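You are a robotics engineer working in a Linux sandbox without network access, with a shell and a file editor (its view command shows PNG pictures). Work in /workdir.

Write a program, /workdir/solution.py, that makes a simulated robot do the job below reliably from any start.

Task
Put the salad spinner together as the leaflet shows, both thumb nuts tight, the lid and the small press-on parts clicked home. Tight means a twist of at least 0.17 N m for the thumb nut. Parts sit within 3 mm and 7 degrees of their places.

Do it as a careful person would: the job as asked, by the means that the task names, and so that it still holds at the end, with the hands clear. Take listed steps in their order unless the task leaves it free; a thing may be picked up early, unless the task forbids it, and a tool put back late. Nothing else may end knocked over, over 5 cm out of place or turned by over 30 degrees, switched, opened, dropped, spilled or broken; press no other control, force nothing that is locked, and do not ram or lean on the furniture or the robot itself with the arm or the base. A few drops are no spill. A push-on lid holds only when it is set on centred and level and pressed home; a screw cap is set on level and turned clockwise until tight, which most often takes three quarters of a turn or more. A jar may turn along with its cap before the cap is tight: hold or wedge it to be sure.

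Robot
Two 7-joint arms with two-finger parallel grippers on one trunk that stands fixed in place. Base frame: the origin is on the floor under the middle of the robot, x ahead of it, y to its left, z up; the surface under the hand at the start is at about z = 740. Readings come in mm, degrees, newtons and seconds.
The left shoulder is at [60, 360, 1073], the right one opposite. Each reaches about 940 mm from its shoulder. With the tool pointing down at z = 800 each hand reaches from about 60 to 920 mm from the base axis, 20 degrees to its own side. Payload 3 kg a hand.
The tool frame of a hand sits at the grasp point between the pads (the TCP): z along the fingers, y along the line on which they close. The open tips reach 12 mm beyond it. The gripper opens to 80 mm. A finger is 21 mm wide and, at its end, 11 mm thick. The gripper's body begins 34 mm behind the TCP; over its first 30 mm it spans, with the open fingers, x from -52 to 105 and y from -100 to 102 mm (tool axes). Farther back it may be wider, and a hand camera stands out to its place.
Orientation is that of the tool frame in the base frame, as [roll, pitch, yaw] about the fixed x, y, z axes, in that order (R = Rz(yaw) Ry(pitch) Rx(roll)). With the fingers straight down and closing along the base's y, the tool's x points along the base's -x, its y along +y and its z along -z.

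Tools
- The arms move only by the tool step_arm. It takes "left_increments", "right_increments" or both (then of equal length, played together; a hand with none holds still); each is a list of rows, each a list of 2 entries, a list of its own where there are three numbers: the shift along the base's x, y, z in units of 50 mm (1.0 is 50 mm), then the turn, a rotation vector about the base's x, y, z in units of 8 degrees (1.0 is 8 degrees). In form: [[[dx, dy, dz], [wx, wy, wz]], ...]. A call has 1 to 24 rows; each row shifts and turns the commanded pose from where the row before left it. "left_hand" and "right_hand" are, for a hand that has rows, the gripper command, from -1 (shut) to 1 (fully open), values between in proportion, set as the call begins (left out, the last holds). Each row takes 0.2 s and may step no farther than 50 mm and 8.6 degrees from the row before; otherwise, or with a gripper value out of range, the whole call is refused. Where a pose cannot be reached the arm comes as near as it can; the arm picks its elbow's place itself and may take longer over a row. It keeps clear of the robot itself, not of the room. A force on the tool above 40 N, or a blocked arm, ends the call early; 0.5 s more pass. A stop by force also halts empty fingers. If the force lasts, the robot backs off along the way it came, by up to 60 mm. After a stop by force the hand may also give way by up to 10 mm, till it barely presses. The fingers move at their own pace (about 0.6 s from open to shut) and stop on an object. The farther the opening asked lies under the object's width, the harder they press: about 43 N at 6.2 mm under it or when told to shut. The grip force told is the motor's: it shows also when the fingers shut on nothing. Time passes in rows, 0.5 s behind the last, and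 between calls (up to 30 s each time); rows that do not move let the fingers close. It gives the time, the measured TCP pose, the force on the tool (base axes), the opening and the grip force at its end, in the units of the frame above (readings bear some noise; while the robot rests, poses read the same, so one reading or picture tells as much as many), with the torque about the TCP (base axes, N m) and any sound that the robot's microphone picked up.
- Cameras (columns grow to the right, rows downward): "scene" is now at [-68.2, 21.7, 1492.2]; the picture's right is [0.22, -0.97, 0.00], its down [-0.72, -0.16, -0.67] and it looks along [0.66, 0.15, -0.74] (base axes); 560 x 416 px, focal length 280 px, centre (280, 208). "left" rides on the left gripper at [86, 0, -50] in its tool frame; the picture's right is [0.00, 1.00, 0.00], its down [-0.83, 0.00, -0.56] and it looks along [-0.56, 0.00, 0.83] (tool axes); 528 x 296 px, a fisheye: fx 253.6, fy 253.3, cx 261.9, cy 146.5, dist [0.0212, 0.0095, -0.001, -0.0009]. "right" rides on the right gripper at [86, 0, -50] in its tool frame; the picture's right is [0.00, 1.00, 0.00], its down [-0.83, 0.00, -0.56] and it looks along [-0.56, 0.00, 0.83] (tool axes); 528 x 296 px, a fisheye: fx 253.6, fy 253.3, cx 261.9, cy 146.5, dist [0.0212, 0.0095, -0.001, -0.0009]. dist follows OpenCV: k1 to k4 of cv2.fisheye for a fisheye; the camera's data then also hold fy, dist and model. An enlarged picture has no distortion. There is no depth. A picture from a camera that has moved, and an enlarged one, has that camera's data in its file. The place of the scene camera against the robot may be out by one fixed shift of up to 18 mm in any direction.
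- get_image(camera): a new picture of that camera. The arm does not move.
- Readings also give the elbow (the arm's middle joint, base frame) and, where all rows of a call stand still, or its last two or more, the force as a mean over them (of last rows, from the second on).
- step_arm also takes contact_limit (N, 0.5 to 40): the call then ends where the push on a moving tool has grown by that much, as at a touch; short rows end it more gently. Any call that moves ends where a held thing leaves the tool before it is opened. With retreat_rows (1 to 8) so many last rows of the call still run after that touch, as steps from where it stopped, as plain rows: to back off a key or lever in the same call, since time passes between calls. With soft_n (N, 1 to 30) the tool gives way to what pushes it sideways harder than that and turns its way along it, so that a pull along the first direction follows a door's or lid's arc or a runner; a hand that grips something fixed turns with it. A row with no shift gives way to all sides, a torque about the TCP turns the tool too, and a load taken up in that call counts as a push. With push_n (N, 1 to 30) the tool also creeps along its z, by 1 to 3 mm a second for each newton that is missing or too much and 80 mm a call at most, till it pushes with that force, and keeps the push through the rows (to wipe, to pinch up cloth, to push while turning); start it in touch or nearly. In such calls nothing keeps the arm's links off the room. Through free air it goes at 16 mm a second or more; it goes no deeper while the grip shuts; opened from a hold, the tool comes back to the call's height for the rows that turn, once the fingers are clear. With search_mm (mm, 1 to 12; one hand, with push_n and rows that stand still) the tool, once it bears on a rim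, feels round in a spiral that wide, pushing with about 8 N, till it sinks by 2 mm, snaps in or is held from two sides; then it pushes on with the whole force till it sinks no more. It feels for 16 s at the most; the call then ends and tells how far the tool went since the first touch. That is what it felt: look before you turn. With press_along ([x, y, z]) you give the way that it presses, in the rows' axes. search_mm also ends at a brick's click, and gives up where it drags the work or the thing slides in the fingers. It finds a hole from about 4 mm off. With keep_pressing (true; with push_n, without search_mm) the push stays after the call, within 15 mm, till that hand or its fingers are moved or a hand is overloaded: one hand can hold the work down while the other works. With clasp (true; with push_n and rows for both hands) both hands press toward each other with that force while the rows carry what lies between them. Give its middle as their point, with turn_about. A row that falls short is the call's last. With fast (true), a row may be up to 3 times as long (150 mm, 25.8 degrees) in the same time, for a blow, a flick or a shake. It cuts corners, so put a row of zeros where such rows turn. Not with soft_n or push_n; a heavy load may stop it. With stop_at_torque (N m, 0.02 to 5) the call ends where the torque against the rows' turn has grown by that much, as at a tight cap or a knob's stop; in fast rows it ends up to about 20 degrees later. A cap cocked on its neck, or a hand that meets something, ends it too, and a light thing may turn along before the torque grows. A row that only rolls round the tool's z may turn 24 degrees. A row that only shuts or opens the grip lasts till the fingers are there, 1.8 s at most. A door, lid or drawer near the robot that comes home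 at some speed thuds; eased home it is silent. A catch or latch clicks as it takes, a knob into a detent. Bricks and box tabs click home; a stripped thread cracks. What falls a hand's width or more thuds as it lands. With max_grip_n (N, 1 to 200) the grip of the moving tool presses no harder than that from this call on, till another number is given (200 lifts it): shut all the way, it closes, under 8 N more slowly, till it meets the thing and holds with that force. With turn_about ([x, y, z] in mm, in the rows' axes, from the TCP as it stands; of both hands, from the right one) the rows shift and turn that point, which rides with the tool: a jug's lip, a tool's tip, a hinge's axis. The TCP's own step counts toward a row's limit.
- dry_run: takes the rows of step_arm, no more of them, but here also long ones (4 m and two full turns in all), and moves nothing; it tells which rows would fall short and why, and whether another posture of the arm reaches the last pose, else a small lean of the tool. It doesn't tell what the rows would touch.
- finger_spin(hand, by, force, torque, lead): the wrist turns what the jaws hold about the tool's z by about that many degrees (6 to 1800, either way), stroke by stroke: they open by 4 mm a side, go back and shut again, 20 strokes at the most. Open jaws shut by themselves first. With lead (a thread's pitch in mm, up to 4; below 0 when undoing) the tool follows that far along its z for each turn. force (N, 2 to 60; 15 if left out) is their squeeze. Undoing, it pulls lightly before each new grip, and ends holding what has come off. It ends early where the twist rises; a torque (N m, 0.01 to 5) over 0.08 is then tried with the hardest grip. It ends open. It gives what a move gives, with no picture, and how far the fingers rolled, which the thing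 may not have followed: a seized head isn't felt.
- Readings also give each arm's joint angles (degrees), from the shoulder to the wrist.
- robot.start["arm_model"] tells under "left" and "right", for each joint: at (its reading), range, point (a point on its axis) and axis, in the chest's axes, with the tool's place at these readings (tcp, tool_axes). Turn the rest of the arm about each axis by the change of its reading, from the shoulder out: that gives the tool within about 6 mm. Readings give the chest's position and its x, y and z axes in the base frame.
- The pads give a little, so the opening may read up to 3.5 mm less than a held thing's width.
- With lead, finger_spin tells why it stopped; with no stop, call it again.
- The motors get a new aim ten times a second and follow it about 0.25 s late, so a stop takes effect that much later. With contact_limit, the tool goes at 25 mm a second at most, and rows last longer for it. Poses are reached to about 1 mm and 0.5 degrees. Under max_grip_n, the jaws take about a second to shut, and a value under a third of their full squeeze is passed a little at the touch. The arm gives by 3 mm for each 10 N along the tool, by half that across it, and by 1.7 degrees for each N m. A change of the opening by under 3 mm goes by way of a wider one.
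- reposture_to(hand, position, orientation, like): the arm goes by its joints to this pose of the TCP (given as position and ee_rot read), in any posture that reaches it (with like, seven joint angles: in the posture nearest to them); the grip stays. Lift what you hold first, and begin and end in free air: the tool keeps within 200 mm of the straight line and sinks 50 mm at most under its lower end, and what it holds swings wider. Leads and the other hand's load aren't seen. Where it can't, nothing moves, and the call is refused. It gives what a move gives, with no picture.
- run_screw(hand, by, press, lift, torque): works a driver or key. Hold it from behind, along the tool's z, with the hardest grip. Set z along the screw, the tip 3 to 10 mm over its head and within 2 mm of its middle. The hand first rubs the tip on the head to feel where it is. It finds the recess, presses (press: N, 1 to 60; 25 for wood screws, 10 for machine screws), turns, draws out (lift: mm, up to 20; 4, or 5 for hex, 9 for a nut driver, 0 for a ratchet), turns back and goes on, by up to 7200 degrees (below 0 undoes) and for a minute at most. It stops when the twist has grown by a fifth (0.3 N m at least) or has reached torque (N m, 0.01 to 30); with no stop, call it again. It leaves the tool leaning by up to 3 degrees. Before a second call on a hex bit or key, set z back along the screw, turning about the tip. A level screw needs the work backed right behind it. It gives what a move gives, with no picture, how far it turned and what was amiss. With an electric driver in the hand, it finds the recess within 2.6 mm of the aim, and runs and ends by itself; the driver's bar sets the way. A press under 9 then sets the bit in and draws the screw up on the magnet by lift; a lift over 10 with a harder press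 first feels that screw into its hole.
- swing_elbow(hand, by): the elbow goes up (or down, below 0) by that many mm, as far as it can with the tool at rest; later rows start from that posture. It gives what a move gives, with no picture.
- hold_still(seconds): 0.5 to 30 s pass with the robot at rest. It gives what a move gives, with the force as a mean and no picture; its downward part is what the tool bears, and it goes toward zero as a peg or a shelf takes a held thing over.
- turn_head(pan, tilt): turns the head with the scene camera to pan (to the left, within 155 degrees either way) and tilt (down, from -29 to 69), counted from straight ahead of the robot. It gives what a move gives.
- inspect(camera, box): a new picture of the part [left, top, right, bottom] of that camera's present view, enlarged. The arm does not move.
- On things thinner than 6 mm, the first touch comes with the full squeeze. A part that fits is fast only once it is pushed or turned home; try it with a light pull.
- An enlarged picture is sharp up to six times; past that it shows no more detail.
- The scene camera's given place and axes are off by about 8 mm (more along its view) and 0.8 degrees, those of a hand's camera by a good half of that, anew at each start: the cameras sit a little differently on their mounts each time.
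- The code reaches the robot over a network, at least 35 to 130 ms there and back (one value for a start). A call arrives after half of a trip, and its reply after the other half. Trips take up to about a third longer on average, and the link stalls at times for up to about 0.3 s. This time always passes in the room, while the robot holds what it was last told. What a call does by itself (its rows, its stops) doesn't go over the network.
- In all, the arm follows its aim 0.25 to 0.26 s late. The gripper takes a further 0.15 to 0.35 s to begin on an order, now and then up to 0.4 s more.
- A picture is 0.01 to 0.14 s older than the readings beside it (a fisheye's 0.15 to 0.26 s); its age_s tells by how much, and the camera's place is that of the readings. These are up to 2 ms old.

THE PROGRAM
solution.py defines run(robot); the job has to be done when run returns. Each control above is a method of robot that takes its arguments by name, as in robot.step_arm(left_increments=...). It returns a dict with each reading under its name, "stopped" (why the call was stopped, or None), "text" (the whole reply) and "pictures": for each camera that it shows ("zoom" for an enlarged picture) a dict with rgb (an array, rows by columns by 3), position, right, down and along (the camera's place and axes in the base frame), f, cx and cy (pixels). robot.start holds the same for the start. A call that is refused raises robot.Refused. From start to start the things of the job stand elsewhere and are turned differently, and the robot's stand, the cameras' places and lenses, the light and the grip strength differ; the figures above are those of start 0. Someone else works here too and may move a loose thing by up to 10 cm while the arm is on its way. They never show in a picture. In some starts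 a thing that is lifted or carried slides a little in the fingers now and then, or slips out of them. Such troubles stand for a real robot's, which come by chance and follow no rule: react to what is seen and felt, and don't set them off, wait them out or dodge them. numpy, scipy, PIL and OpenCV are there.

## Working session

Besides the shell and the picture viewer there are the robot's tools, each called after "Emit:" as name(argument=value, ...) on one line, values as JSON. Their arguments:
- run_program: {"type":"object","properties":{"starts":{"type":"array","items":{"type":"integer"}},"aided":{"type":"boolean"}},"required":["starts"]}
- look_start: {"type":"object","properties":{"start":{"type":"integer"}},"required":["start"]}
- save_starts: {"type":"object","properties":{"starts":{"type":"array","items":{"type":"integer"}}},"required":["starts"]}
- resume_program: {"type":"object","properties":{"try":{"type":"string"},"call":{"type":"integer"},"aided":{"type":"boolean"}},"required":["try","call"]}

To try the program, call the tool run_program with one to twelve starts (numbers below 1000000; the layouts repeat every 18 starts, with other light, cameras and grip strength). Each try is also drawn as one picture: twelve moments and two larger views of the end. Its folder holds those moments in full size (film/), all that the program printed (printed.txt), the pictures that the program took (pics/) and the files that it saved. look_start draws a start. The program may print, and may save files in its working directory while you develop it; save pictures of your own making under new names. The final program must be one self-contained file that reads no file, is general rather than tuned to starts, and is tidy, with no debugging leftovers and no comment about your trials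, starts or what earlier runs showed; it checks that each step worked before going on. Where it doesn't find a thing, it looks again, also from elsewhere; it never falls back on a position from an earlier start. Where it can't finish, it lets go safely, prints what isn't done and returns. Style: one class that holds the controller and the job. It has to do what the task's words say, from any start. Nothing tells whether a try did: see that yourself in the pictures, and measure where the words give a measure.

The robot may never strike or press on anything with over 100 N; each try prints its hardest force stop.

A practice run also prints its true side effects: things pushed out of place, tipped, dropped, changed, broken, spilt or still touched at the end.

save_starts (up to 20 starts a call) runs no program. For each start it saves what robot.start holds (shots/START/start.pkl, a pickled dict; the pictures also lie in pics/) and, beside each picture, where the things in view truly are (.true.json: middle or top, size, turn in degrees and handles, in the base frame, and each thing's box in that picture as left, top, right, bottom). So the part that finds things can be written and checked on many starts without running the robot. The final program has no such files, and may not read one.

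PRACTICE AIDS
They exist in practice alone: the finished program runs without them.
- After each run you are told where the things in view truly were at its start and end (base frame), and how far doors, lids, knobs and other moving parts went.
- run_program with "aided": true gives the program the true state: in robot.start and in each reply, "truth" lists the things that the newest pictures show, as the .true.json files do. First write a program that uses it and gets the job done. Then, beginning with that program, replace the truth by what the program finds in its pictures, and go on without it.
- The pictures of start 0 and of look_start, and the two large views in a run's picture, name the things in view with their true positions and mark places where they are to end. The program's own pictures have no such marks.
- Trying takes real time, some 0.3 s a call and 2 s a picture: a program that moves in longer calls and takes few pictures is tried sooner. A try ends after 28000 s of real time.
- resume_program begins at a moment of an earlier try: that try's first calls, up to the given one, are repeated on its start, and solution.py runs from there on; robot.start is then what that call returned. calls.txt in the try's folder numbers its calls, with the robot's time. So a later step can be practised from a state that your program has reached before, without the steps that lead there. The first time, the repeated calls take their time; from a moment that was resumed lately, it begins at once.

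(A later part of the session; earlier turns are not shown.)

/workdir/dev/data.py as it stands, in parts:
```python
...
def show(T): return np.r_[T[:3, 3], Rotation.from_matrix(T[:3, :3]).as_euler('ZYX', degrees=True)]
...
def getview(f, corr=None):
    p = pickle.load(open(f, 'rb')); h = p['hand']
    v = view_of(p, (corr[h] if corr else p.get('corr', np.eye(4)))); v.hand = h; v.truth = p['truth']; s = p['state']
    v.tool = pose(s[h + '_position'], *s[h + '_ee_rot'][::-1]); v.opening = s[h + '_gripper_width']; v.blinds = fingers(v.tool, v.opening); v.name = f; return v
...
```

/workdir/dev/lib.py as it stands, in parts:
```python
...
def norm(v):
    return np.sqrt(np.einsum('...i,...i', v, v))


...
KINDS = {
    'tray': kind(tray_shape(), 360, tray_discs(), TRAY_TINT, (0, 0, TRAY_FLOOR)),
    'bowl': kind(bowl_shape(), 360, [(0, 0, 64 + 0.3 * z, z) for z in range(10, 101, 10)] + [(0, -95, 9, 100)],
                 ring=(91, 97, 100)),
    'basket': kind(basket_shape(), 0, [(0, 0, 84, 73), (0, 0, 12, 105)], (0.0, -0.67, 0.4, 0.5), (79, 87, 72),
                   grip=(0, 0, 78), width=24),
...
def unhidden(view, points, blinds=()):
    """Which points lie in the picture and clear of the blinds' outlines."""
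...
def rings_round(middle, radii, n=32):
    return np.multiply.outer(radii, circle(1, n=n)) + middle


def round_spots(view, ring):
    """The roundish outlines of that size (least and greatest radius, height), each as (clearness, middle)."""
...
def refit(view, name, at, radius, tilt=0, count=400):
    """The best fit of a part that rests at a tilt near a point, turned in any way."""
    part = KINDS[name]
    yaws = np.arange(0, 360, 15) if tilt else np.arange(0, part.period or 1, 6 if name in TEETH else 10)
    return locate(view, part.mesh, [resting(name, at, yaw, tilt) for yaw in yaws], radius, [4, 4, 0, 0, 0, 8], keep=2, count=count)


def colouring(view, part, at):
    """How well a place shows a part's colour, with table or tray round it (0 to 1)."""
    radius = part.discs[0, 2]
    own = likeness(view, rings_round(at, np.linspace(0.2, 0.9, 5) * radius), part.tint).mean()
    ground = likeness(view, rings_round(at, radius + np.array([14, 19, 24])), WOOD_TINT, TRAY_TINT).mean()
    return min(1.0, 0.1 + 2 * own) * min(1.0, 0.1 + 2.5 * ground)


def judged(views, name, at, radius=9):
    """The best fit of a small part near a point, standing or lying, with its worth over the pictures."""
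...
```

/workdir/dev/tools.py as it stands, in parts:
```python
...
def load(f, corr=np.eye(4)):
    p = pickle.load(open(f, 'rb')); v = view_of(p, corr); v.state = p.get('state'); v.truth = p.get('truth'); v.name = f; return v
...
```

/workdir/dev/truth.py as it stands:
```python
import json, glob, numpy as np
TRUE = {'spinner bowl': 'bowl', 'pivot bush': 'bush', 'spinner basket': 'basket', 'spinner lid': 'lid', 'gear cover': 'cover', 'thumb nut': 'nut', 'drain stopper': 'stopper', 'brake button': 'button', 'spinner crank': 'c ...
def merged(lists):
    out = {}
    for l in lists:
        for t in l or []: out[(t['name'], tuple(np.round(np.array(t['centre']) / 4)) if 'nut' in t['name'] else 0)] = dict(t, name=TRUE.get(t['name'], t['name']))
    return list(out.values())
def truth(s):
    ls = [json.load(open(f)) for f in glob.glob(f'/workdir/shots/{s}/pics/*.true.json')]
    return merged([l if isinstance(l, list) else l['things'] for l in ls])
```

Emit:
run_program(starts=[19,20,21,24,25,27,28,29,30,31,32,33], aided=true)

```text
start 19: the program ran to its end; ended at 1325 s after 738 calls; force stops 0; side effects: none; picture: runs/046_start19/film.png
truly, at the start (base frame, mm): spinner bowl middle [725.0, 221.0, 790.0], turned -175.0 degrees; pivot bush middle [680.0, 39.0, 752.0], turned 177.0 degrees; spinner basket middle [874.0, 642.0, 792.0], turned 94.0 degrees; small gear middle [558.0, 147.0, 745.0], turned -84.0 degrees; idler gear middle [632.0, 46.0, 749.0], turned -173.0 degrees; large gear middle [554.0, -251.0, 764.0], turned -162.0 degrees; gear cover middle [795.0, -64.0, 758.0], turned -90.0 degrees; spinner crank middle [878.0, 115.0, 753.0], turned -13.0 degrees; spinner lid middle [631.0, 487.0, 778.0], turned -72.0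 degrees; thumb nut middle [732.0, -174.0, 751.0], turned 138.0 degrees; thumb nut middle [498.0, -140.0, 747.0], turned -26.0 degrees; brake button middle [717.0, -230.0, 751.0], turned -172.0 degrees; drain stopper middle [676.0, -44.0, 755.0], turned -165.0 degrees; axle cap middle [514.0, -94.0, 746.0], turned 150.0 degrees; spinner grip middle [644.0, -231.0, 755.0], turned 164.0 degrees; gear tray middle [695.0, -64.0, 749.0], turned -90.0 degrees
truly, at the end (base frame, mm): spinner bowl middle [650.0, 286.0, 790.0], turned -175.0 degrees; pivot bush middle [650.0, 282.0, 756.0], turned 170.0 degrees; spinner basket middle [650.0, 282.0, 802.0], turned 59.0 degrees; small gear middle [650.0, 282.0, 850.0], turned -120.0 degrees; idler gear middle [635.0, 259.0, 850.0], turned -141.0 degrees; large gear middle [593.0, 276.0, 869.0], turned 91.0 degrees; gear cover middle [635.0, 288.0, 859.0], turned -174.0 degrees; spinner crank middle [594.0, 261.0, 891.0], turned -89.0 degrees; spinner lid middle [651.0, 282.0, 866.0], turned -174.0 degrees; thumb nut middle [623.0, 325.0, 868.0], turned -122.0 degrees; thumb nut middle [703.0, 287.0, 868.0], turned -160.0 degrees; brake button middle [650.0, 282.0, 871.0], turned 67.0 degrees; drain stopper middle [679.0, 351.0, 847.0], turned 108.0 degrees; axle cap middle [593.0, 276.0, 902.0], turned -91.0 degrees; spinner grip middle [594.0, 240.0, 900.0], turned 113.0 degrees; red napkin middle [666.0, -597.0, 762.0]
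#51 bush: the bush is no longer where it was
T0.30+ T0.30+ The salad spinner is put together.

start 20: the program ran to its end; ended at 1206 s after 647 calls; force stops 0; side effects: none; picture: runs/046_start20/film.png
truly, at the start (base frame, mm): spinner bowl middle [645.0, 186.0, 790.0], turned -90.0 degrees; pivot bush middle [595.0, -95.0, 752.0], turned -12.0 degrees; spinner basket middle [793.0, 653.0, 792.0], turned -16.0 degrees; small gear middle [777.0, -299.0, 745.0], turned -67.0 degrees; idler gear middle [812.0, 98.0, 745.0], turned 141.0 degrees; large gear middle [724.0, -20.0, 768.0], turned -89.0 degrees; gear cover middle [810.0, -89.0, 758.0], turned -89.0 degrees; spinner crank middle [633.0, -316.0, 753.0], turned 133.0 degrees; spinner lid middle [705.0, 403.0, 778.0], turned -91.0 degrees; thumb nut middle [505.0, -101.0, 747.0], turned 77.0 degrees; thumb nut middle [567.0, -259.0, 747.0], turned 106.0 degrees; brake button middle [800.0, 261.0, 751.0], turned 152.0 degrees; drain stopper middle [688.0, -150.0, 755.0], turned -13.0 degrees; axle cap middle [513.0, 109.0, 746.0], turned -76.0 degrees; spinner grip middle [578.0, -187.0, 759.0], turned -87.0 degrees; gear tray middle [710.0, -91.0, 749.0], turned -89.0 degrees
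truly, at the end (base frame, mm): spinner bowl middle [587.0, 284.0, 790.0], turned -93.0 degrees; pivot bush middle [591.0, 284.0, 756.0], turned -44.0 degrees; spinner basket middle [591.0, 284.0, 802.0], turned -57.0 degrees; small gear middle [591.0, 283.0, 850.0], turned 33.0 degrees; idler gear middle [611.0, 264.0, 850.0], turned 143.0 degrees; large gear middle [587.0, 225.0, 869.0], turned -95.0 degrees; gear cover middle [583.0, 270.0, 859.0], turned -94.0 degrees; spinner crank middle [603.0, 224.0, 891.0], turned -6.0 degrees; spinner lid middle [592.0, 284.0, 866.0], turned -94.0 degrees; thumb nut middle [595.0, 336.0, 868.0], turned -42.0 degrees; thumb nut middle [544.0, 263.0, 868.0], turned 171.0 degrees; brake button middle [591.0, 285.0, 871.0], turned -124.0 degrees; drain stopper middle [528.0, 323.0, 847.0], turned -175.0 degrees; axle cap middle [587.0, 226.0, 901.0], turned 20.0 degrees; spinner grip middle [624.0, 222.0, 900.0], turned -95.0 degrees; red napkin middle [666.0, -646.0, 762.0]
T0.30+ T0.30- T0.25+ The salad spinner is put together.

start 21: the program ran to its end; ended at 1293 s after 749 calls; force stops 0; side effects: none; picture: runs/046_start21/film.png
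truly, at the start (base frame, mm): spinner bowl middle [590.0, 148.0, 790.0], turned 46.0 degrees; pivot bush middle [595.0, -133.0, 752.0], turned 13.0 degrees; spinner basket middle [840.0, 522.0, 792.0], turned -142.0 degrees; small gear middle [722.0, -423.0, 745.0], turned 93.0 degrees; idler gear middle [823.0, 96.0, 745.0], turned 177.0 degrees; large gear middle [742.0, -43.0, 764.0], turned 78.0 degrees; gear cover middle [758.0, -211.0, 758.0], turned -90.0 degrees; spinner crank middle [461.0, -52.0, 753.0], turned -66.0 degrees; spinner lid middle [585.0, 425.0, 778.0], turned -106.0 degrees; thumb nut middle [610.0, -422.0, 747.0], turned 42.0 degrees; thumb nut middle [462.0, -173.0, 747.0], turned 77.0 degrees; brake button middle [714.0, -353.0, 751.0], turned 139.0 degrees; drain stopper middle [635.0, -322.0, 755.0], turned -172.0 degrees; axle cap middle [546.0, -256.0, 750.0], turned 52.0 degrees; spinner grip middle [593.0, -20.0, 755.0], turned -59.0 degrees; gear tray middle [658.0, -212.0, 749.0], turned -90.0 degrees
truly, at the end (base frame, mm): spinner bowl middle [591.0, 110.0, 790.0], turned -1.0 degrees; pivot bush middle [592.0, 115.0, 756.0], turned 13.0 degrees; spinner basket middle [592.0, 114.0, 802.0], turned -151.0 degrees; small gear middle [592.0, 114.0, 850.0], turned -60.0 degrees; idler gear middle [610.0, 135.0, 850.0], turned 92.0 degrees; large gear middle [649.0, 113.0, 869.0], turned -8.0 degrees; gear cover middle [607.0, 106.0, 859.0], turned -1.0 degrees; spinner crank middle [651.0, 129.0, 891.0], turned 82.0 degrees; spinner lid middle [591.0, 114.0, 866.0], turned -1.0 degrees; thumb nut middle [614.0, 68.0, 868.0], turned 105.0 degrees; thumb nut middle [539.0, 115.0, 868.0], turned -105.0 degrees; brake button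 middle [592.0, 114.0, 871.0], turned -7.0 degrees; drain stopper middle [555.0, 49.0, 847.0], turned 65.0 degrees; axle cap middle [650.0, 113.0, 902.0], turned -50.0 degrees; spinner grip middle [654.0, 150.0, 900.0], turned -6.0 degrees; red napkin middle [616.0, -747.0, 762.0]
T0.30+ T0.30+ The salad spinner is put together.

start 24: the program ran to its end; ended at 1371 s after 784 calls; force stops 1, the hardest at 43 N; side effects: none; picture: runs/046_start24/film.png
truly, at the start (base frame, mm): spinner bowl middle [595.0, 236.0, 790.0], turned -90.0 degrees; pivot bush middle [744.0, 162.0, 748.0], turned -112.0 degrees; spinner basket middle [815.0, 575.0, 792.0], turned -79.0 degrees; small gear middle [457.0, 255.0, 745.0], turned 37.0 degrees; idler gear middle [625.0, -15.0, 749.0], turned -90.0 degrees; large gear middle [615.0, -262.0, 764.0], turned 167.0 degrees; gear cover middle [745.0, -64.0, 758.0], turned -90.0 degrees; spinner crank middle [847.0, 61.0, 753.0], turned -127.0 degrees; spinner lid middle [585.0, 471.0, 778.0], turned -175.0 degrees; thumb nut middle [733.0, -176.0, 751.0], turned 92.0 degrees; thumb nut middle [606.0, 111.0, 747.0], turned -78.0 degrees; brake button middle [462.0, 29.0, 751.0], turned 52.0 degrees; drain stopper middle [521.0, -250.0, 751.0], turned -83.0 degrees; axle cap middle [516.0, -67.0, 750.0], turned 107.0 degrees; spinner grip middle [508.0, 91.0, 755.0], turned -82.0 degrees; gear tray middle [645.0, -64.0, 749.0], turned -90.0 degrees
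truly, at the end (base frame, mm): spinner bowl middle [565.0, 267.0, 790.0], turned -148.0 degrees; pivot bush middle [567.0, 263.0, 756.0], turned -177.0 degrees; spinner basket middle [568.0, 263.0, 802.0], turned -176.0 degrees; small gear middle [568.0, 263.0, 850.0], turned -171.0 degrees; idler gear middle [564.0, 236.0, 850.0], turned -115.0 degrees; large gear middle [519.0, 231.0, 869.0], turned 106.0 degrees; gear cover middle [552.0, 261.0, 859.0], turned -147.0 degrees; spinner crank middle [524.0, 216.0, 891.0], turned -73.0 degrees; spinner lid middle [568.0, 263.0, 866.0], turned -147.0 degrees; thumb nut middle [611.0, 292.0, 868.0], turned -85.0 degrees; thumb nut middle [522.0, 289.0, 868.0], turned 24.0 degrees; brake button middle [569.0, 263.0, 871.0], turned -140.0 degrees; drain stopper middle [561.0, 338.0, 847.0], turned -169.0 degrees; axle cap middle [519.0, 232.0, 901.0], turned 79.0 degrees; spinner grip middle [530.0, 196.0, 900.0], turned 123.0 degrees; red napkin middle [616.0, -597.0, 762.0]
#155 small gear: the left arm was stopped: stopped in row 1 (left hand): the force on the tool passed its limit at 43 N (the readings are from after the stop); the commanded pose is now the measured one
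#312 cover: the cover does not sit at home
T0.30+ T0.30- T0.25+ #607 button: the spinner is no longer where it was
The salad spinner is put together.

start 25: the program ran to its end; ended at 1244 s after 676 calls; force stops 0; side effects: none; picture: runs/046_start25/film.png
truly, at the start (base frame, mm): spinner bowl middle [666.0, 236.0, 790.0], turned -91.0 degrees; pivot bush middle [507.0, -103.0, 748.0], turned -21.0 degrees; spinner basket middle [882.0, 593.0, 792.0], turned 150.0 degrees; small gear middle [636.0, 95.0, 745.0], turned 68.0 degrees; idler gear middle [688.0, 36.0, 749.0], turned -13.0 degrees; large gear middle [828.0, 248.0, 764.0], turned -78.0 degrees; gear cover middle [795.0, -72.0, 758.0], turned -91.0 degrees; spinner crank middle [833.0, 156.0, 753.0], turned -130.0 degrees; spinner lid middle [581.0, 517.0, 778.0], turned -135.0 degrees; thumb nut middle [597.0, -246.0, 747.0], turned 7.0 degrees; thumb nut middle [611.0, 49.0, 751.0], turned 91.0 degrees; brake button middle [531.0, 117.0, 751.0], turned 90.0 degrees; drain stopper middle [592.0, -116.0, 755.0], turned -138.0 degrees; axle cap middle [584.0, 102.0, 746.0], turned 64.0 degrees; spinner grip middle [700.0, -105.0, 759.0], turned 150.0 degrees; gear tray middle [695.0, -69.0, 749.0], turned -91.0 degrees
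truly, at the end (base frame, mm): spinner bowl middle [611.0, 312.0, 790.0], turned -103.0 degrees; pivot bush middle [615.0, 310.0, 756.0], turned -60.0 degrees; spinner basket middle [615.0, 310.0, 802.0], turned 97.0 degrees; small gear middle [615.0, 310.0, 850.0], turned -171.0 degrees; idler gear middle [631.0, 289.0, 850.0], turned -1.0 degrees; large gear middle [602.0, 255.0, 869.0], turned -97.0 degrees; gear cover middle [604.0, 297.0, 859.0], turned -103.0 degrees; spinner crank middle [618.0, 253.0, 891.0], turned -7.0 degrees; spinner lid middle [615.0, 311.0, 866.0], turned -103.0 degrees; thumb nut middle [565.0, 298.0, 868.0], turned 54.0 degrees; thumb nut middle [627.0, 362.0, 868.0], turned -154.0 degrees; brake button middle [615.0, 310.0, 871.0], turned 69.0 degrees; drain stopper middle [558.0, 360.0, 847.0], turned 141.0 degrees; axle cap middle [602.0, 254.0, 901.0], turned -2.0 degrees; spinner grip middle [639.0, 250.0, 900.0], turned 25.0 degrees; red napkin middle [666.0, -596.0, 762.0]
T0.30+ T0.30+ The salad spinner is put together.

start 27: the program ran to its end; ended at 1188 s after 702 calls; force stops 0; side effects: none; picture: runs/046_start27/film.png
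truly, at the start (base frame, mm): spinner bowl middle [594.0, 254.0, 790.0], turned -92.0 degrees; pivot bush middle [647.0, 109.0, 748.0], turned -77.0 degrees; spinner basket middle [835.0, 613.0, 792.0], turned -85.0 degrees; small gear middle [741.0, -239.0, 745.0], turned -170.0 degrees; idler gear middle [512.0, 114.0, 745.0], turned 116.0 degrees; large gear middle [820.0, 223.0, 764.0], turned 60.0 degrees; gear cover middle [745.0, -64.0, 758.0], turned -90.0 degrees; spinner crank middle [641.0, -131.0, 757.0], turned -113.0 degrees; spinner lid middle [599.0, 502.0, 778.0], turned -105.0 degrees; thumb nut middle [735.0, 236.0, 747.0], turned -80.0 degrees; thumb nut middle [538.0, -240.0, 747.0], turned -10.0 degrees; brake button middle [462.0, -177.0, 751.0], turned -175.0 degrees; drain stopper middle [703.0, 122.0, 751.0], turned 40.0 degrees; axle cap middle [509.0, -105.0, 750.0], turned -177.0 degrees; spinner grip middle [857.0, 83.0, 755.0], turned -152.0 degrees; gear tray middle [645.0, -64.0, 749.0], turned -90.0 degrees
truly, at the end (base frame, mm): spinner bowl middle [581.0, 231.0, 790.0], turned -101.0 degrees; pivot bush middle [585.0, 230.0, 756.0], turned -153.0 degrees; spinner basket middle [585.0, 230.0, 802.0], turned -129.0 degrees; small gear middle [585.0, 230.0, 850.0], turned -125.0 degrees; idler gear middle [603.0, 208.0, 850.0], turned 113.0 degrees; large gear middle [575.0, 173.0, 869.0], turned 73.0 degrees; gear cover middle [575.0, 216.0, 859.0], turned -100.0 degrees; spinner crank middle [590.0, 168.0, 891.0], turned -17.0 degrees; spinner lid middle [585.0, 230.0, 866.0], turned -100.0 degrees; thumb nut middle [594.0, 281.0, 868.0], turned -87.0 degrees; thumb nut middle [536.0, 214.0, 868.0], turned 176.0 degrees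; brake button middle [585.0, 230.0, 871.0], turned 161.0 degrees; drain stopper middle [526.0, 276.0, 847.0], turned -23.0 degrees; axle cap middle [576.0, 173.0, 902.0], turned -150.0 degrees; spinner grip middle [611.0, 162.0, 900.0], turned -141.0 degrees; red napkin middle [616.0, -597.0, 762.0]
T0.30+ T0.30+ #522 stopper: the fingers met something on their way to the stopper
The salad spinner is put together.

start 28: the program ran to its end; ended at 1177 s after 595 calls; force stops 0; side effects: none; picture: runs/046_start28/film.png
truly, at the start (base frame, mm): spinner bowl middle [600.0, 138.0, 790.0], turned 176.0 degrees; pivot bush middle [416.0, -276.0, 748.0], turned -129.0 degrees; spinner basket middle [769.0, 542.0, 792.0], turned 170.0 degrees; small gear middle [421.0, 119.0, 745.0], turned 179.0 degrees; idler gear middle [795.0, -2.0, 745.0], turned 57.0 degrees; large gear middle [763.0, 97.0, 764.0], turned 75.0 degrees; gear cover middle [695.0, -164.0, 758.0], turned -90.0 degrees; spinner crank middle [795.0, -115.0, 753.0], turned -120.0 degrees; spinner lid middle [499.0, 447.0, 778.0], turned 162.0 degrees; thumb nut middle [544.0, -72.0, 751.0], turned 120.0 degrees; thumb nut middle [413.0, -118.0, 747.0], turned -129.0 degrees; brake button middle [719.0, -56.0, 755.0], turned 16.0 degrees; drain stopper middle [453.0, -330.0, 751.0], turned -132.0 degrees; axle cap middle [625.0, -329.0, 746.0], turned 7.0 degrees; spinner grip middle [631.0, -275.0, 759.0], turned -173.0 degrees; gear tray middle [595.0, -164.0, 749.0], turned -90.0 degrees
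truly, at the end (base frame, mm): spinner bowl middle [599.0, 135.0, 790.0], turned 167.0 degrees; pivot bush middle [598.0, 131.0, 756.0], turned -104.0 degrees; spinner basket middle [597.0, 132.0, 802.0], turned 113.0 degrees; small gear middle [597.0, 132.0, 850.0], turned -165.0 degrees; idler gear middle [575.0, 115.0, 850.0], turned 46.0 degrees; large gear middle [541.0, 145.0, 869.0], turned 85.0 degrees; gear cover middle [583.0, 142.0, 859.0], turned 167.0 degrees; spinner crank middle [795.0, -115.0, 753.0], turned -120.0 degrees; spinner lid middle [597.0, 131.0, 866.0], turned 167.0 degrees; thumb nut middle [648.0, 119.0, 868.0], turned -130.0 degrees; thumb nut middle [413.0, -118.0, 747.0], turned -129.0 degrees; brake button middle [751.0, -97.0, 755.0], turned -10.0 degrees; drain stopper middle [453.0, -330.0, 751.0], turned -132.0 degrees; axle cap middle [625.0, -329.0, 746.0], turned 7.0 degrees; spinner grip middle [631.0, -275.0, 759.0], turned -173.0 degrees; gear tray middle [595.0, -164.0, 749.0], turned -90.0 degrees
#174 idler gear: the idler gear slipped out of the fingers
#285 cover: the cover slipped out of the fingers
#367 nut 1: the nut 1 is no longer where it was
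T0.30- T0.25+ #507 nut 2: the nut 2 is no longer where it was
#561 nut 2: the nut 2 was not gripped
#595 nut 2 the nut 2 is no longer where it was

start 29: the program ran to its end; ended at 1015 s after 593 calls; force stops 0; side effects: none; picture: runs/046_start29/film.png
truly, at the start (base frame, mm): spinner bowl middle [677.0, 218.0, 790.0], turned 3.0 degrees; pivot bush middle [509.0, -178.0, 752.0], turned -166.0 degrees; spinner basket middle [784.0, 561.0, 792.0], turned 80.0 degrees; small gear middle [434.0, 237.0, 745.0], turned -46.0 degrees; idler gear middle [434.0, 173.0, 745.0], turned -96.0 degrees; large gear middle [805.0, -32.0, 764.0], turned -165.0 degrees; gear cover middle [695.0, -114.0, 758.0], turned -90.0 degrees; spinner crank middle [425.0, 100.0, 753.0], turned 174.0 degrees; spinner lid middle [532.0, 480.0, 778.0], turned 22.0 degrees; thumb nut middle [617.0, -142.0, 751.0], turned -163.0 degrees; thumb nut middle [409.0, -119.0, 747.0], turned 90.0 degrees; brake button middle [788.0, -154.0, 751.0], turned 114.0 degrees; drain stopper middle [664.0, -231.0, 755.0], turned 9.0 degrees; axle cap middle [473.0, -268.0, 746.0], turned -130.0 degrees; spinner grip middle [587.0, -282.0, 755.0], turned 16.0 degrees; gear tray middle [595.0, -114.0, 749.0], turned -90.0 degrees
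truly, at the end (base frame, mm): spinner bowl middle [685.0, 200.0, 790.0], turned 3.0 degrees; pivot bush middle [685.0, 204.0, 756.0], turned 74.0 degrees; spinner basket middle [686.0, 204.0, 802.0], turned 85.0 degrees; small gear middle [686.0, 204.0, 850.0], turned -94.0 degrees; idler gear middle [702.0, 226.0, 850.0], turned 10.0 degrees; large gear middle [743.0, 207.0, 869.0], turned -170.0 degrees; gear cover middle [701.0, 197.0, 859.0], turned 3.0 degrees; spinner crank middle [759.0, 209.0, 891.0], turned 10.0 degrees; spinner lid middle [685.0, 204.0, 866.0], turned 3.0 degrees; thumb nut middle [633.0, 202.0, 868.0], turned 59.0 degrees; thumb nut middle [711.0, 159.0, 868.0], turned -42.0 degrees; brake button middle [686.0, 204.0, 871.0], turned 71.0 degrees; drain stopper middle [653.0, 136.0, 847.0], turned -114.0 degrees; axle cap middle [743.0, 207.0, 902.0], turned 118.0 degrees; spinner grip middle [779.0, 213.0, 900.0], turned -106.0 degrees; red napkin middle [566.0, -646.0, 762.0]
T0.30+ T0.30+ The salad spinner is put together.

start 30: the program ran to its end; ended at 1173 s after 682 calls; force stops 0; side effects: none; picture: runs/046_start30/film.png
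truly, at the start (base frame, mm): spinner bowl middle [576.0, 221.0, 790.0], turned -96.0 degrees; pivot bush middle [552.0, 42.0, 748.0], turned 1.0 degrees; spinner basket middle [823.0, 555.0, 792.0], turned -100.0 degrees; small gear middle [624.0, -104.0, 749.0], turned 179.0 degrees; idler gear middle [780.0, 55.0, 745.0], turned -95.0 degrees; large gear middle [757.0, -320.0, 764.0], turned 23.0 degrees; gear cover middle [745.0, -114.0, 758.0], turned -90.0 degrees; spinner crank middle [764.0, 166.0, 753.0], turned -93.0 degrees; spinner lid middle [606.0, 492.0, 778.0], turned -94.0 degrees; thumb nut middle [452.0, -177.0, 747.0], turned -73.0 degrees; thumb nut middle [836.0, 32.0, 747.0], turned 88.0 degrees; brake button middle [500.0, -334.0, 751.0], turned 72.0 degrees; drain stopper middle [715.0, 111.0, 751.0], turned 19.0 degrees; axle cap middle [523.0, -47.0, 750.0], turned 154.0 degrees; spinner grip middle [644.0, -160.0, 759.0], turned 52.0 degrees; gear tray middle [645.0, -114.0, 749.0], turned -90.0 degrees
truly, at the end (base frame, mm): spinner bowl middle [561.0, 195.0, 790.0], turned -102.0 degrees; pivot bush middle [566.0, 193.0, 756.0], turned 102.0 degrees; spinner basket middle [566.0, 193.0, 802.0], turned -127.0 degrees; small gear middle [565.0, 193.0, 850.0], turned -122.0 degrees; idler gear middle [582.0, 171.0, 850.0], turned -41.0 degrees; large gear middle [554.0, 137.0, 869.0], turned -106.0 degrees; gear cover middle [555.0, 180.0, 859.0], turned -102.0 degrees; spinner crank middle [569.0, 132.0, 891.0], turned -16.0 degrees; spinner lid middle [566.0, 194.0, 866.0], turned -102.0 degrees; thumb nut middle [516.0, 179.0, 868.0], turned 108.0 degrees; thumb nut middle [576.0, 244.0, 868.0], turned 13.0 degrees; brake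 button middle [566.0, 193.0, 871.0], turned 30.0 degrees; drain stopper middle [508.0, 241.0, 847.0], turned 26.0 degrees; axle cap middle [554.0, 136.0, 902.0], turned 179.0 degrees; spinner grip middle [590.0, 126.0, 900.0], turned -90.0 degrees; red napkin middle [616.0, -646.0, 762.0]
T0.30+ T0.30+ The salad spinner is put together.

start 31: the program ran to its end; ended at 1331 s after 723 calls; force stops 0; side effects: none; picture: runs/046_start31/film.png
truly, at the start (base frame, mm): spinner bowl middle [575.0, 295.0, 790.0], turned -97.0 degrees; pivot bush middle [605.0, -163.0, 748.0], turned 7.0 degrees; spinner basket middle [775.0, 626.0, 792.0], turned 7.0 degrees; small gear middle [643.0, -34.0, 749.0], turned 88.0 degrees; idler gear middle [646.0, 51.0, 749.0], turned -174.0 degrees; large gear middle [804.0, 183.0, 764.0], turned 76.0 degrees; gear cover middle [745.0, -14.0, 758.0], turned -90.0 degrees; spinner crank middle [783.0, 312.0, 753.0], turned -36.0 degrees; spinner lid middle [552.0, 540.0, 778.0], turned 90.0 degrees; thumb nut middle [713.0, 230.0, 747.0], turned -6.0 degrees; thumb nut middle [548.0, 141.0, 747.0], turned -84.0 degrees; brake button middle [571.0, -211.0, 751.0], turned -153.0 degrees; drain stopper middle [664.0, 162.0, 751.0], turned -3.0 degrees; axle cap middle [458.0, -54.0, 746.0], turned 144.0 degrees; spinner grip middle [640.0, 90.0, 759.0], turned 37.0 degrees; gear tray middle [645.0, -14.0, 749.0], turned -90.0 degrees
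truly, at the end (base frame, mm): spinner bowl middle [566.0, 271.0, 790.0], turned -108.0 degrees; pivot bush middle [569.0, 270.0, 756.0], turned -97.0 degrees; spinner basket middle [569.0, 270.0, 802.0], turned -33.0 degrees; small gear middle [569.0, 269.0, 850.0], turned -120.0 degrees; idler gear middle [583.0, 246.0, 850.0], turned -174.0 degrees; large gear middle [551.0, 214.0, 869.0], turned 87.0 degrees; gear cover middle [557.0, 258.0, 859.0], turned -108.0 degrees; spinner crank middle [567.0, 213.0, 891.0], turned -4.0 degrees; spinner lid middle [569.0, 270.0, 866.0], turned -108.0 degrees; thumb nut middle [586.0, 319.0, 868.0], turned -77.0 degrees; thumb nut middle [518.0, 261.0, 868.0], turned 41.0 degrees; brake button middle [569.0, 270.0, 871.0], turned -79.0 degrees; drain stopper middle [518.0, 324.0, 847.0], turned -134.0 degrees; axle cap middle [551.0, 215.0, 902.0], turned 115.0 degrees; spinner grip middle [588.0, 212.0, 900.0], turned 116.0 degrees; red napkin middle [616.0, -547.0, 762.0]
#131 small gear: the small gear is no longer where it was
#193 small gear: the small gear met something on its way
T0.30+ T0.30- T0.25+ The salad spinner is put together.

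start 32: the program ran to its end; ended at 1172 s after 673 calls; force stops 0; side effects: none; picture: runs/046_start32/film.png
truly, at the start (base frame, mm): spinner bowl middle [654.0, 146.0, 790.0], turned 173.0 degrees; pivot bush middle [792.0, 100.0, 748.0], turned -165.0 degrees; spinner basket middle [837.0, 514.0, 792.0], turned 86.0 degrees; small gear middle [474.0, 94.0, 745.0], turned 68.0 degrees; idler gear middle [642.0, -1.0, 745.0], turned -131.0 degrees; large gear middle [631.0, -144.0, 768.0], turned 41.0 degrees; gear cover middle [745.0, -164.0, 758.0], turned -90.0 degrees; spinner crank middle [515.0, -353.0, 753.0], turned 79.0 degrees; spinner lid middle [585.0, 416.0, 778.0], turned -106.0 degrees; thumb nut middle [706.0, -357.0, 747.0], turned -124.0 degrees; thumb nut middle [545.0, -127.0, 751.0], turned 61.0 degrees; brake button middle [572.0, -4.0, 751.0], turned -64.0 degrees; drain stopper middle [499.0, -137.0, 755.0], turned -13.0 degrees; axle cap middle [464.0, -237.0, 746.0], turned 89.0 degrees; spinner grip middle [827.0, -147.0, 755.0], turned 1.0 degrees; spinner leaflet middle [942.0, 111.0, 873.0], turned -87.0 degrees
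truly, at the end (base frame, mm): spinner bowl middle [662.0, 222.0, 790.0], turned 127.0 degrees; pivot bush middle [659.0, 220.0, 756.0], turned -40.0 degrees; spinner basket middle [659.0, 220.0, 802.0], turned 11.0 degrees; small gear middle [660.0, 220.0, 850.0], turned 11.0 degrees; idler gear middle [632.0, 222.0, 850.0], turned 150.0 degrees; large gear middle [625.0, 267.0, 869.0], turned 35.0 degrees; gear cover middle [657.0, 236.0, 859.0], turned 126.0 degrees; spinner crank middle [612.0, 258.0, 891.0], turned -145.0 degrees; spinner lid middle [659.0, 220.0, 866.0], turned 126.0 degrees; thumb nut middle [682.0, 267.0, 868.0], turned -68.0 degrees; thumb nut middle [690.0, 178.0, 868.0], turned -106.0 degrees; brake button middle [660.0, 220.0, 871.0], turned -57.0 degrees; drain stopper middle [733.0, 231.0, 847.0], turned -34.0 degrees; axle cap middle [625.0, 267.0, 902.0], turned 87.0 degrees; spinner grip middle [595.0, 245.0, 900.0], turned -96.0 degrees; red napkin middle [616.0, -696.0, 762.0]
T0.30+ T0.30+ The salad spinner is put together.

start 33: the program ran to its end; ended at 1150 s after 636 calls; force stops 0; side effects: none; picture: runs/046_start33/film.png
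truly, at the start (base frame, mm): spinner bowl middle [665.0, 255.0, 790.0], turned -89.0 degrees; pivot bush middle [612.0, -79.0, 752.0], turned -75.0 degrees; spinner basket middle [879.0, 642.0, 792.0], turned 171.0 degrees; small gear middle [673.0, -173.0, 749.0], turned -118.0 degrees; idler gear middle [581.0, -151.0, 749.0], turned -70.0 degrees; large gear middle [710.0, 6.0, 768.0], turned -90.0 degrees; gear cover middle [795.0, -64.0, 758.0], turned -90.0 degrees; spinner crank middle [877.0, 309.0, 753.0], turned 62.0 degrees; spinner lid middle [630.0, 483.0, 778.0], turned -99.0 degrees; thumb nut middle [598.0, -221.0, 747.0], turned 49.0 degrees; thumb nut middle [689.0, -68.0, 751.0], turned -81.0 degrees; brake button middle [499.0, 22.0, 751.0], turned 66.0 degrees; drain stopper middle [688.0, 125.0, 751.0], turned 160.0 degrees; axle cap middle [672.0, -109.0, 750.0], turned -24.0 degrees; spinner grip middle [852.0, 136.0, 755.0], turned -80.0 degrees; gear tray middle [695.0, -64.0, 749.0], turned -90.0 degrees
truly, at the end (base frame, mm): spinner bowl middle [593.0, 298.0, 790.0], turned -97.0 degrees; pivot bush middle [596.0, 298.0, 756.0], turned -137.0 degrees; spinner basket middle [596.0, 297.0, 802.0], turned -42.0 degrees; small gear middle [596.0, 297.0, 850.0], turned 139.0 degrees; idler gear middle [615.0, 276.0, 850.0], turned -68.0 degrees; large gear middle [589.0, 240.0, 869.0], turned -103.0 degrees; gear cover middle [586.0, 283.0, 859.0], turned -97.0 degrees; spinner crank middle [605.0, 236.0, 891.0], turned -13.0 degrees; spinner lid middle [596.0, 297.0, 866.0], turned -97.0 degrees; thumb nut middle [548.0, 279.0, 868.0], turned 143.0 degrees; thumb nut middle [603.0, 349.0, 868.0], turned 130.0 degrees; brake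 button middle [596.0, 297.0, 871.0], turned 50.0 degrees; drain stopper middle [535.0, 340.0, 847.0], turned 100.0 degrees; axle cap middle [590.0, 240.0, 902.0], turned -42.0 degrees; spinner grip middle [625.0, 232.0, 900.0], turned -15.0 degrees; red napkin middle [666.0, -597.0, 762.0]
#143 small gear: the small gear is no longer where it was
T0.30+ T0.30+ The salad spinner is put together.
```

```bash
cd /workdir; cp -r src src_046; python dev/lg.py 046_28 "/PLAN|FAILED|FITTED|heard" | cut -c1-230
```

```text
#46 PLAN bush [413.8 -274.6 740 -0.4] cost 7.2 ('left' array([409.8 -274.5 756  -0.4 0  180.]) (-4 0) array([490 -140 744 0.])) 
#67 PLAN bush [490 -140 744 0.] cost 3 ('left' array([490 -140 766 0 0 180.]) (0 6) None) 
#90 FITTED bush clicks 0 [598.9 134.4 748.3 -34.3] [([600 134 756] [748 764] -95 0)] 
#90 PLAN basket [768.4 541.6 740 0.1] cost 0 ('left' array([768.4 541.6 818  15.1 0  180.]) (0 0) None) 
#107 FITTED basket clicks 0 [599.1 133.8 749.6 -44.6] [([599 134 802] [749 854] 126 0)] 
#109 PLAN lid [497.4 447 740 161.7] cost 2.5 ('left' array([507.1 380.6 772  5.7 0  180.]) (0 0) None) 
#125 l squeeze<let_go [625.1 71.7 858.5] [180 -0.2 19.9] F [-0.4 -0.5 -0.4] w 21.8 {'heard': 'snap'} 
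#127 FITTED lid clicks 0 [599.6 133.7 828 175.9] [([600 134 866] [827 904] 176 0)] 
#127 PLAN small gear [419.3 119.8 740 -0.9] cost 0.9 ('left' array([419.3 119.8 755  161.1 0  180.]) (0 0) None) 
#145 FITTED small gear clicks 0 [599.1 133.6 845.5 34.1] [([600 134 850] [845 855] -146 0)] 
#145 PLAN idler gear [793.8 -0.7 740 27.2] cost 2.5 ('left' array([793.8 -0.7 758.4 27.2 -24  180.]) (0 0) array([630  -100  744  81.1 0  0.])) 
#163 PLAN idler gear [630 -100 744 81.1] cost 0.8 ('left' array([630  -100  760.5 81.1 0  -180.]) (0 1.5) None) 
#174 l travel<aim [618.1 -49 955.2] [179.6 0 56.9] F [0.3 0.5 0.7] w 0 {'stopped': 'row 10 (left hand): the held thing left the tool' 'heard': 'thud'} 
#174 FAILED idler gear the idler gear slipped out of the fingers [([620 -57 749] [744 754] 77 0)] 
#202 PLAN idler gear [618.8 -56.2 744 16.3] cost 8.2 ('right' array([617.9 -60.1 761.6 -103.7 -16  180.]) (4 0) array([610  -100  744  -4.7 0  0.])) 
#218 PLAN idler gear [610 -100 744 -4.7] cost 0.8 ('left' array([610  -100  760.5 -4.7 0  180.]) (0 1.5) None) 
#247 FITTED idler gear clicks 0 [580.2 114.6 845.5 9.7] [([581 114 850] [845 855] 40 0)] 
#247 PLAN large gear [761.7 97.3 740 74.2] cost 4 ('left' array([761.7 97.3 772  -30.8 0  180.]) (0 0) None) 
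#273 FITTED large gear clicks 0 [541.9 137.7 845.5 90.7] [([542 138 869] [845 893] 106 0)] 
#273 PLAN cover [701.7 -148 744 -90.] cost 1.3 ('left' array([701.7 -148  777.1 -45  -16  180.]) (0 0) None) 
#285 l travel<aim [689.7 -114.6 972] [179.6 -16.1 -12.9] F [0 -0.2 0] w 0.2 {'stopped': 'row 11 (left hand): the held thing left the tool' 'heard': 'thud'} 
#285 FAILED cover the cover slipped out of the fingers [([666 -78 763] [744 782] -91 4)] 
#311 PLAN cover [674.4 -62.1 744 -93.4] cost 0.7 ('left' array([674.4 -62.1 775.9 86.6 -8  180.]) (0 0) None) 
#354 FITTED cover clicks 0 [598.9 133.8 845.5 176.2] [([585 141 859] [845 872] 176 0)] 
#354 PLAN nut 1 [378.4 138.2 750.8 90.3 90 0.] cost 8.5 ('left' array([378.3 155.7 758.2 90.3 30  180.]) (0 0) array([410 20 740 0.])) 
#358 PLAN nut 1 [381 158.2 750.8 175.1 90 0.] cost 9.5 ('right' array([363.6 159.7 758.2 175.1 30  180.]) (0 0) array([410 20 740 0.])) 
#367 FAILED nut 1 the nut 1 is no longer where it was [([544 -72 751] [744 758] 120 0) ([413 -118 747] [740 754] -129 0)] 
#399 PLAN nut 1 [542.5 -71.4 744 -0.] cost 0.1 ('left' array([542.5 -71.4 759.5 105  0  180.]) (0 0) None) 
#499 FITTED nut 1 clicks 0 [647.3 118.4 862.3 166.9] [([648 119 868] [861 875] -130 0) ([413 -118 747] [740 754] -129 0)] 
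#499 PLAN nut 2 [378.7 350.1 750.8 -90.6 90 0.] cost 8.5 ('left' array([378.5 332.6 758.2 -90.6 30  180.]) (0 0) array([450 360 740 0.])) 
#507 FAILED nut 2 the nut 2 is no longer where it was [([648 119 868] [861 875] -130 0) ([413 -118 747] [740 754] -129 0)] 
#537 PLAN nut 2 [378.4 137.4 750.8 89.6 90 0.] cost 8.5 ('left' array([378.6 154.9 758.2 89.6 30  180.]) (0 0) array([450 300 740 0.])) 
#541 PLAN nut 2 [367.3 158.5 750.8 -5.5 90 0.] cost 0 ('left' array([374.3 157.8 754.3 84.5 0  -180.]) (0 0) array([443.5 297.5 750.8 21.3 90  0.])) 
#549 PLAN nut 2 [384 156.4 750.8 -179.9 90 0.] cost 10 ('right' array([366.5 156.3 758.4 0.1 -48  180.]) (0 0) array([450 300 740 0.])) 
#561 FAILED nut 2 the nut 2 was not gripped [([648 119 868] [861 875] -130 0) ([413 -118 747] [740 754] -129 0)] 
#585 PLAN nut 2 [378.6 137.9 750.8 90.2 90 0.] cost 8.5 ('left' array([378.5 155.4 758.2 90.2 30  180.]) (0 0) array([450 300 740 0.])) 
#589 PLAN nut 2 [383.1 139.5 750.8 178.9 90 0.] cost 19.5 ('right' array([365.6 139.8 758.2 178.9 30  180.]) (0 0) array([450 300 740 0.])) 
#595 FAILED nut 2 the nut 2 is no longer where it was [([648 119 868] [861 875] -130 0) ([413 -118 747] [740 754] -129 0)] 
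```

View /workdir/runs/046_start28/film.png

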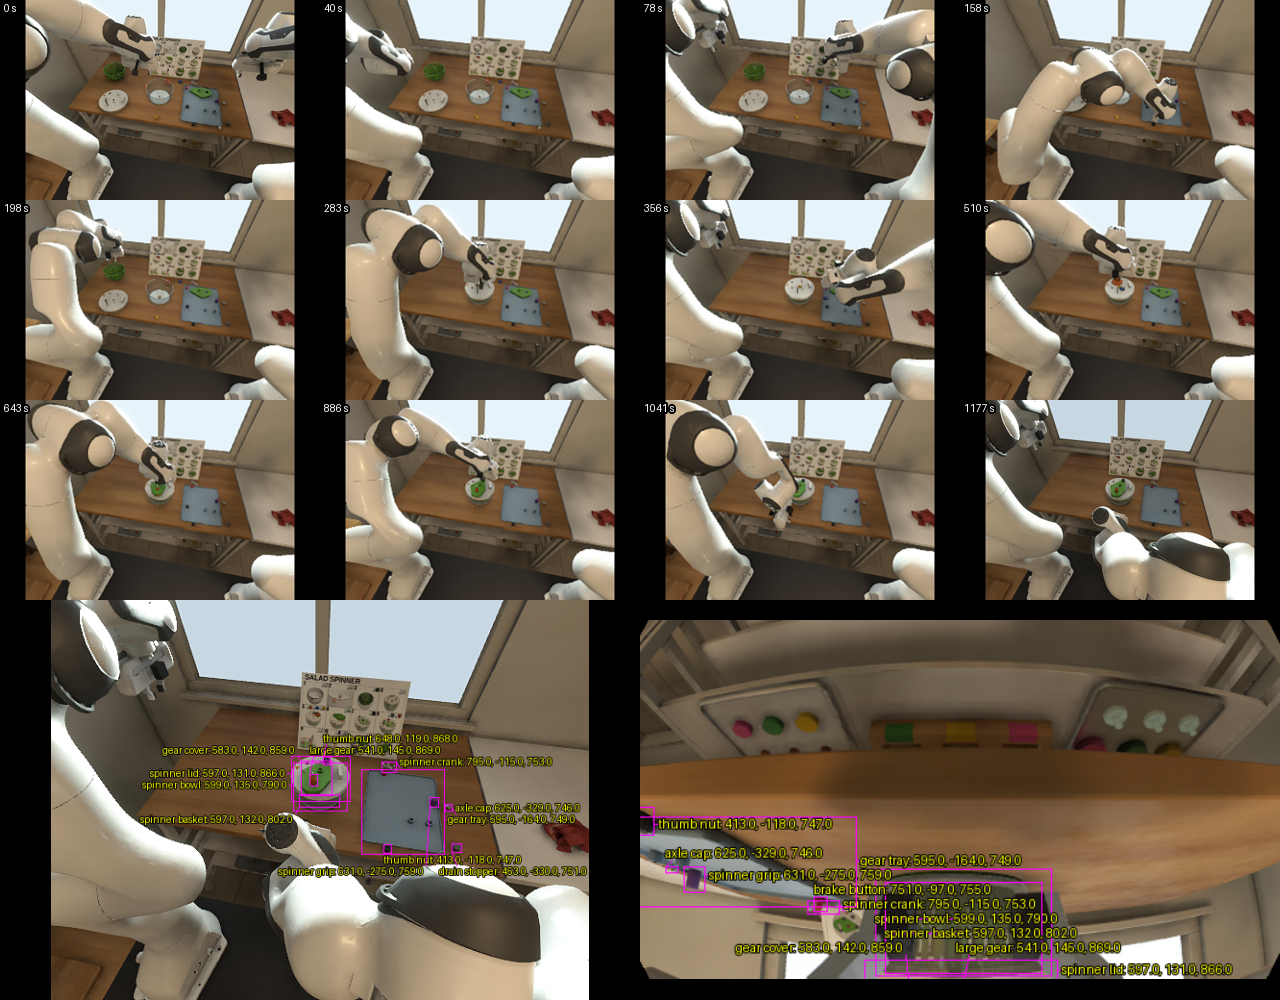

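```bash
cd /workdir; grep "found" runs/046_start28/log.txt | cut -c1-100; ls runs/046_start28/p00[0-4]*.pkl | xargs -n1 basename | tr '\n' ' '; cat dev/data.py dev/ov.py dev/mont.py; ls dev
```

```text
#46 90s    found tray [ 594.9 -163.4  744.   -90.     0.     0. ]
#46 90s    found lid [497.4 447.  740.  161.7   0.    0. ]
#46 90s    found cover [ 701.7 -148.   744.   -90.     0.     0. ]
#46 90s    found bowl [598.6 134.4 740.  175.6   0.    0. ]
#46 90s    found basket [768.4 541.6 740.    0.1   0.    0. ]
#46 90s    found cap [ 623.5 -327.6  740.     0.5    0.     0. ]
#46 90s    found button [717.4 -54.7 744.   -0.3   0.    0. ]
#46 90s    found nut 2 [542.4 -71.4 744.    0.2   0.    0. ]
#46 90s    found bush [ 413.8 -274.6  740.    -0.4    0.     0. ]
#46 90s    found large gear [761.7  97.3 740.   -0.6   0.    0. ]
#46 90s    found crank [ 801.7 -100.7  740.  -120.     0.     0. ]
#46 90s    found idler gear [793.8  -0.7 740.   27.2   0.    0. ]
#46 90s    found stopper [ 451.7 -328.5  740.    -0.4    0.     0. ]
#46 90s    found grip [ 629.1 -273.8  744.     0.1    0.     0. ]
#46 90s    found small gear [419.3 119.8 740.   -0.9   0.    0. ]
#46 90s    found nut 1 [378.4 349.  750.8 -91.1  90.    0. ]
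p0004.pkl p0006.pkl p0008.pkl p0010.pkl p0013.pkl p0015.pkl p0017.pkl p0019.pkl p0024.pkl p0026.pkl p0029.pkl p0031.pkl p0033.pkl p0035.pkl p0040.pkl p0042.pkl p0044.pkl p0046.pkl import pickle, glob, sys, time
from lib import *
from truth import merged, TRUE
from tools import draw
from mont import mont
np.set_printoptions(precision=2, suppress=True, linewidth=190)
def show(T): return np.r_[T[:3, 3], Rotation.from_matrix(T[:3, :3]).as_euler('ZYX', degrees=True)]
OFF = {'bowl': (0, -4.4), 'cover': (15, -7.6), 'crank': (15.5, 0)}
def true_pose(t):
    P = pose((*t['centre'][:2], t['foot_top_z'][0]), t['yaw'])
    return P @ pose((-np.array(OFF.get(t['name'], (0, 0)) + (0,))))
def getview(f, corr=None):
    p = pickle.load(open(f, 'rb')); h = p['hand']
    v = view_of(p, (corr[h] if corr else p.get('corr', np.eye(4)))); v.hand = h; v.truth = p['truth']; s = p['state']
    v.tool = pose(s[h + '_position'], *s[h + '_ee_rot'][::-1]); v.opening = s[h + '_gripper_width']; v.blinds = fingers(v.tool, v.opening); v.name = f; return v
RUNS = sorted(glob.glob('/workdir/runs/01[78]_*'), key=lambda r: int(r.split('start')[1]))
def dataset(r, calibrated=True):
    corr = pickle.load(open(r + '/cal.pkl', 'rb')) if calibrated else None
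    vs = [getview(f, corr) for f in sorted(glob.glob(r + '/p????.pkl'))]
    return Record(over=vs[:4] + vs[8:14], cover=vs[4:8], lid=vs[14:], truth=merged([v.truth for v in vs]), name=r.split('start')[1])
"""ov.py RUN size cols id:name[:truth] ... overlay of a mesh (job's fit or truth)"""
import sys, glob, pickle
from data import *
run = glob.glob('/workdir/runs/%03d_*' % int(sys.argv[1]))[0] if sys.argv[1].isdigit() else '/workdir/runs/' + sys.argv[1]
size, cols = int(sys.argv[2]), int(sys.argv[3]); ims = []
for a in sys.argv[4:]:
    n, name, *more = a.split(':')
    f = run + '/p%04d.pkl' % int(n); v = getview(f); p = pickle.load(open(f, 'rb'))
    im = np.ascontiguousarray(v.rgb).copy(); k = 2; im = cv2.resize(im, None, fx=k, fy=k, interpolation=cv2.INTER_CUBIC)
    if name:
        name = name.replace('_', ' ')
        T = pose(*(lambda x: (x[:3], *x[3:]))([float(x) for x in more[0].split(',')])) if more else p['job']['things'][name]
        line = visible(v, KINDS[name].mesh, T, (), 150)
        for u in project(v, carry(T, line.points)): cv2.circle(im, tuple(((u + .5) * k).astype(int)), 1, (0, 255, 0), -1)
    im = cv2.resize(im[::-1, ::-1], (size, size), interpolation=cv2.INTER_AREA); cv2.putText(im, a[:20], (3, 14), 0, .5, (255, 255, 0), 1); ims.append(im)
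mont(ims, '/workdir/v/m.png', cols, rot=False)
import sys, numpy as np, cv2, glob
from PIL import Image
def mont(files, out, cols=4, size=None, rot=True):
    ims=[]
    for f in files:
        im=Image.open(f).convert('RGB') if isinstance(f,str) else Image.fromarray(f)
        if rot: im=im.rotate(180)
        if size:
            k=size/max(im.size); im=im.resize((int(im.size[0]*k),int(im.size[1]*k)),Image.LANCZOS)
        a=np.array(im).copy()
        if isinstance(f,str): cv2.putText(a,f.split('/')[-1][:-4],(4,14),0,0.5,(255,255,0),1)
        ims.append(a)
    H=max(i.shape[0] for i in ims); W=max(i.shape[1] for i in ims)
    rows=(len(ims)+cols-1)//cols
    M=np.zeros((rows*H,min(cols,len(ims))*W,3),np.uint8)
    for k,i in enumerate(ims): M[k//cols*H:k//cols*H+i.shape[0],k%cols*W:k%cols*W+i.shape[1]]=i
    Image.fromarray(M).save(out)
if __name__=='__main__':
    out,cols,size=sys.argv[1],int(sys.argv[2]),int(sys.argv[3])
    mont(sys.argv[4:],out,abs(cols),size or None,rot=cols>0)
base.py
build.py
cal_left0.pkl
cal_right0.pkl
data.py
e1.py
e10.py
e11.py
e12.py
e13.py
e2.py
e3.py
e4.py
e5.py
e6.py
e7.py
e8.py
e9.py
ed.py
h.py
lg.py
lib.py
mk0.py
mont.py
nuts.py
ov.py
pm.py
rows.pkl
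s0.pkl
src_ctx4
state_4_345.pkl
t1.py
t10.py
t11.py
t12.py
t13.py
t14.py
t15.py
t16.py
t17.py
t18.py
t19.py
t2.py
t20.py
t21.py
t22.py
t23.py
t24.py
t25.py
t3.py
t4.py
t5.py
t6.py
t7.py
t8.py
t9.py
tools.py
tr.py
truth.py
x.py
```

```bash
cd /workdir/dev; export OMP_NUM_THREADS=1 OPENBLAS_NUM_THREADS=1; python ov.py 046_start28 430 3 4:nut_1:412,-118,740 10:nut_1:412,-118,740 13:nut_1:412,-118,740 19:nut_1:378.4,349,750.8,-91,90; cat > t26.py <<'EOF'
from data import *
import sys
run = '/workdir/runs/046_start28'
job = pickle.load(open(run + '/s0046.pkl', 'rb'))
vs = [getview(f, job['correction']) for f in sorted(glob.glob(run + '/p00[012]?.pkl'))[:10]]
at = np.array([412, -118, 747.])
for v in vs:
    o = rings_round(at, [16]); sh = unhidden(v, o).mean()
    if sh > 0.3:
        sp = [(round(float(c), 2), a) for c, a in round_spots(v, (7, 16, 15)) if norm(a[:2] - at[:2]) < 20]
        f = refit(v, 'nut 1', np.r_[at[:2], 740], 9, 0, 160)
        print(v.name[-9:], sh, sp, 'col', colouring(v, KINDS['nut 1'], at), 'fit', f.score, show(f.pose))
for at in (np.array([378, 349, 750.]), np.array([378, 138, 750.])):
  for v in vs:
    if unhidden(v, rings_round(at, [16])).mean() > .75:
        f = judged([v], 'nut 1', np.r_[at[:2], 740]); print(v.name[-9:], at, f.worth, colouring(v, KINDS['nut 1'], at))
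EOF
python t26.py
```

```text
p0004.pkl 1.0 [(0.72, array([ 414.27, -116.1 ,  755.  ]))] col 0.4032387250492089 fit 0.7541691036554872 [ 411.05 -116.77  740.     -0.22    0.      0.  ]
p0019.pkl [378. 349. 750.] 0.5380403021922324 0.7593404670044885
p0013.pkl [378. 138. 750.] 0.40257131040204014 0.37885707396944696
```

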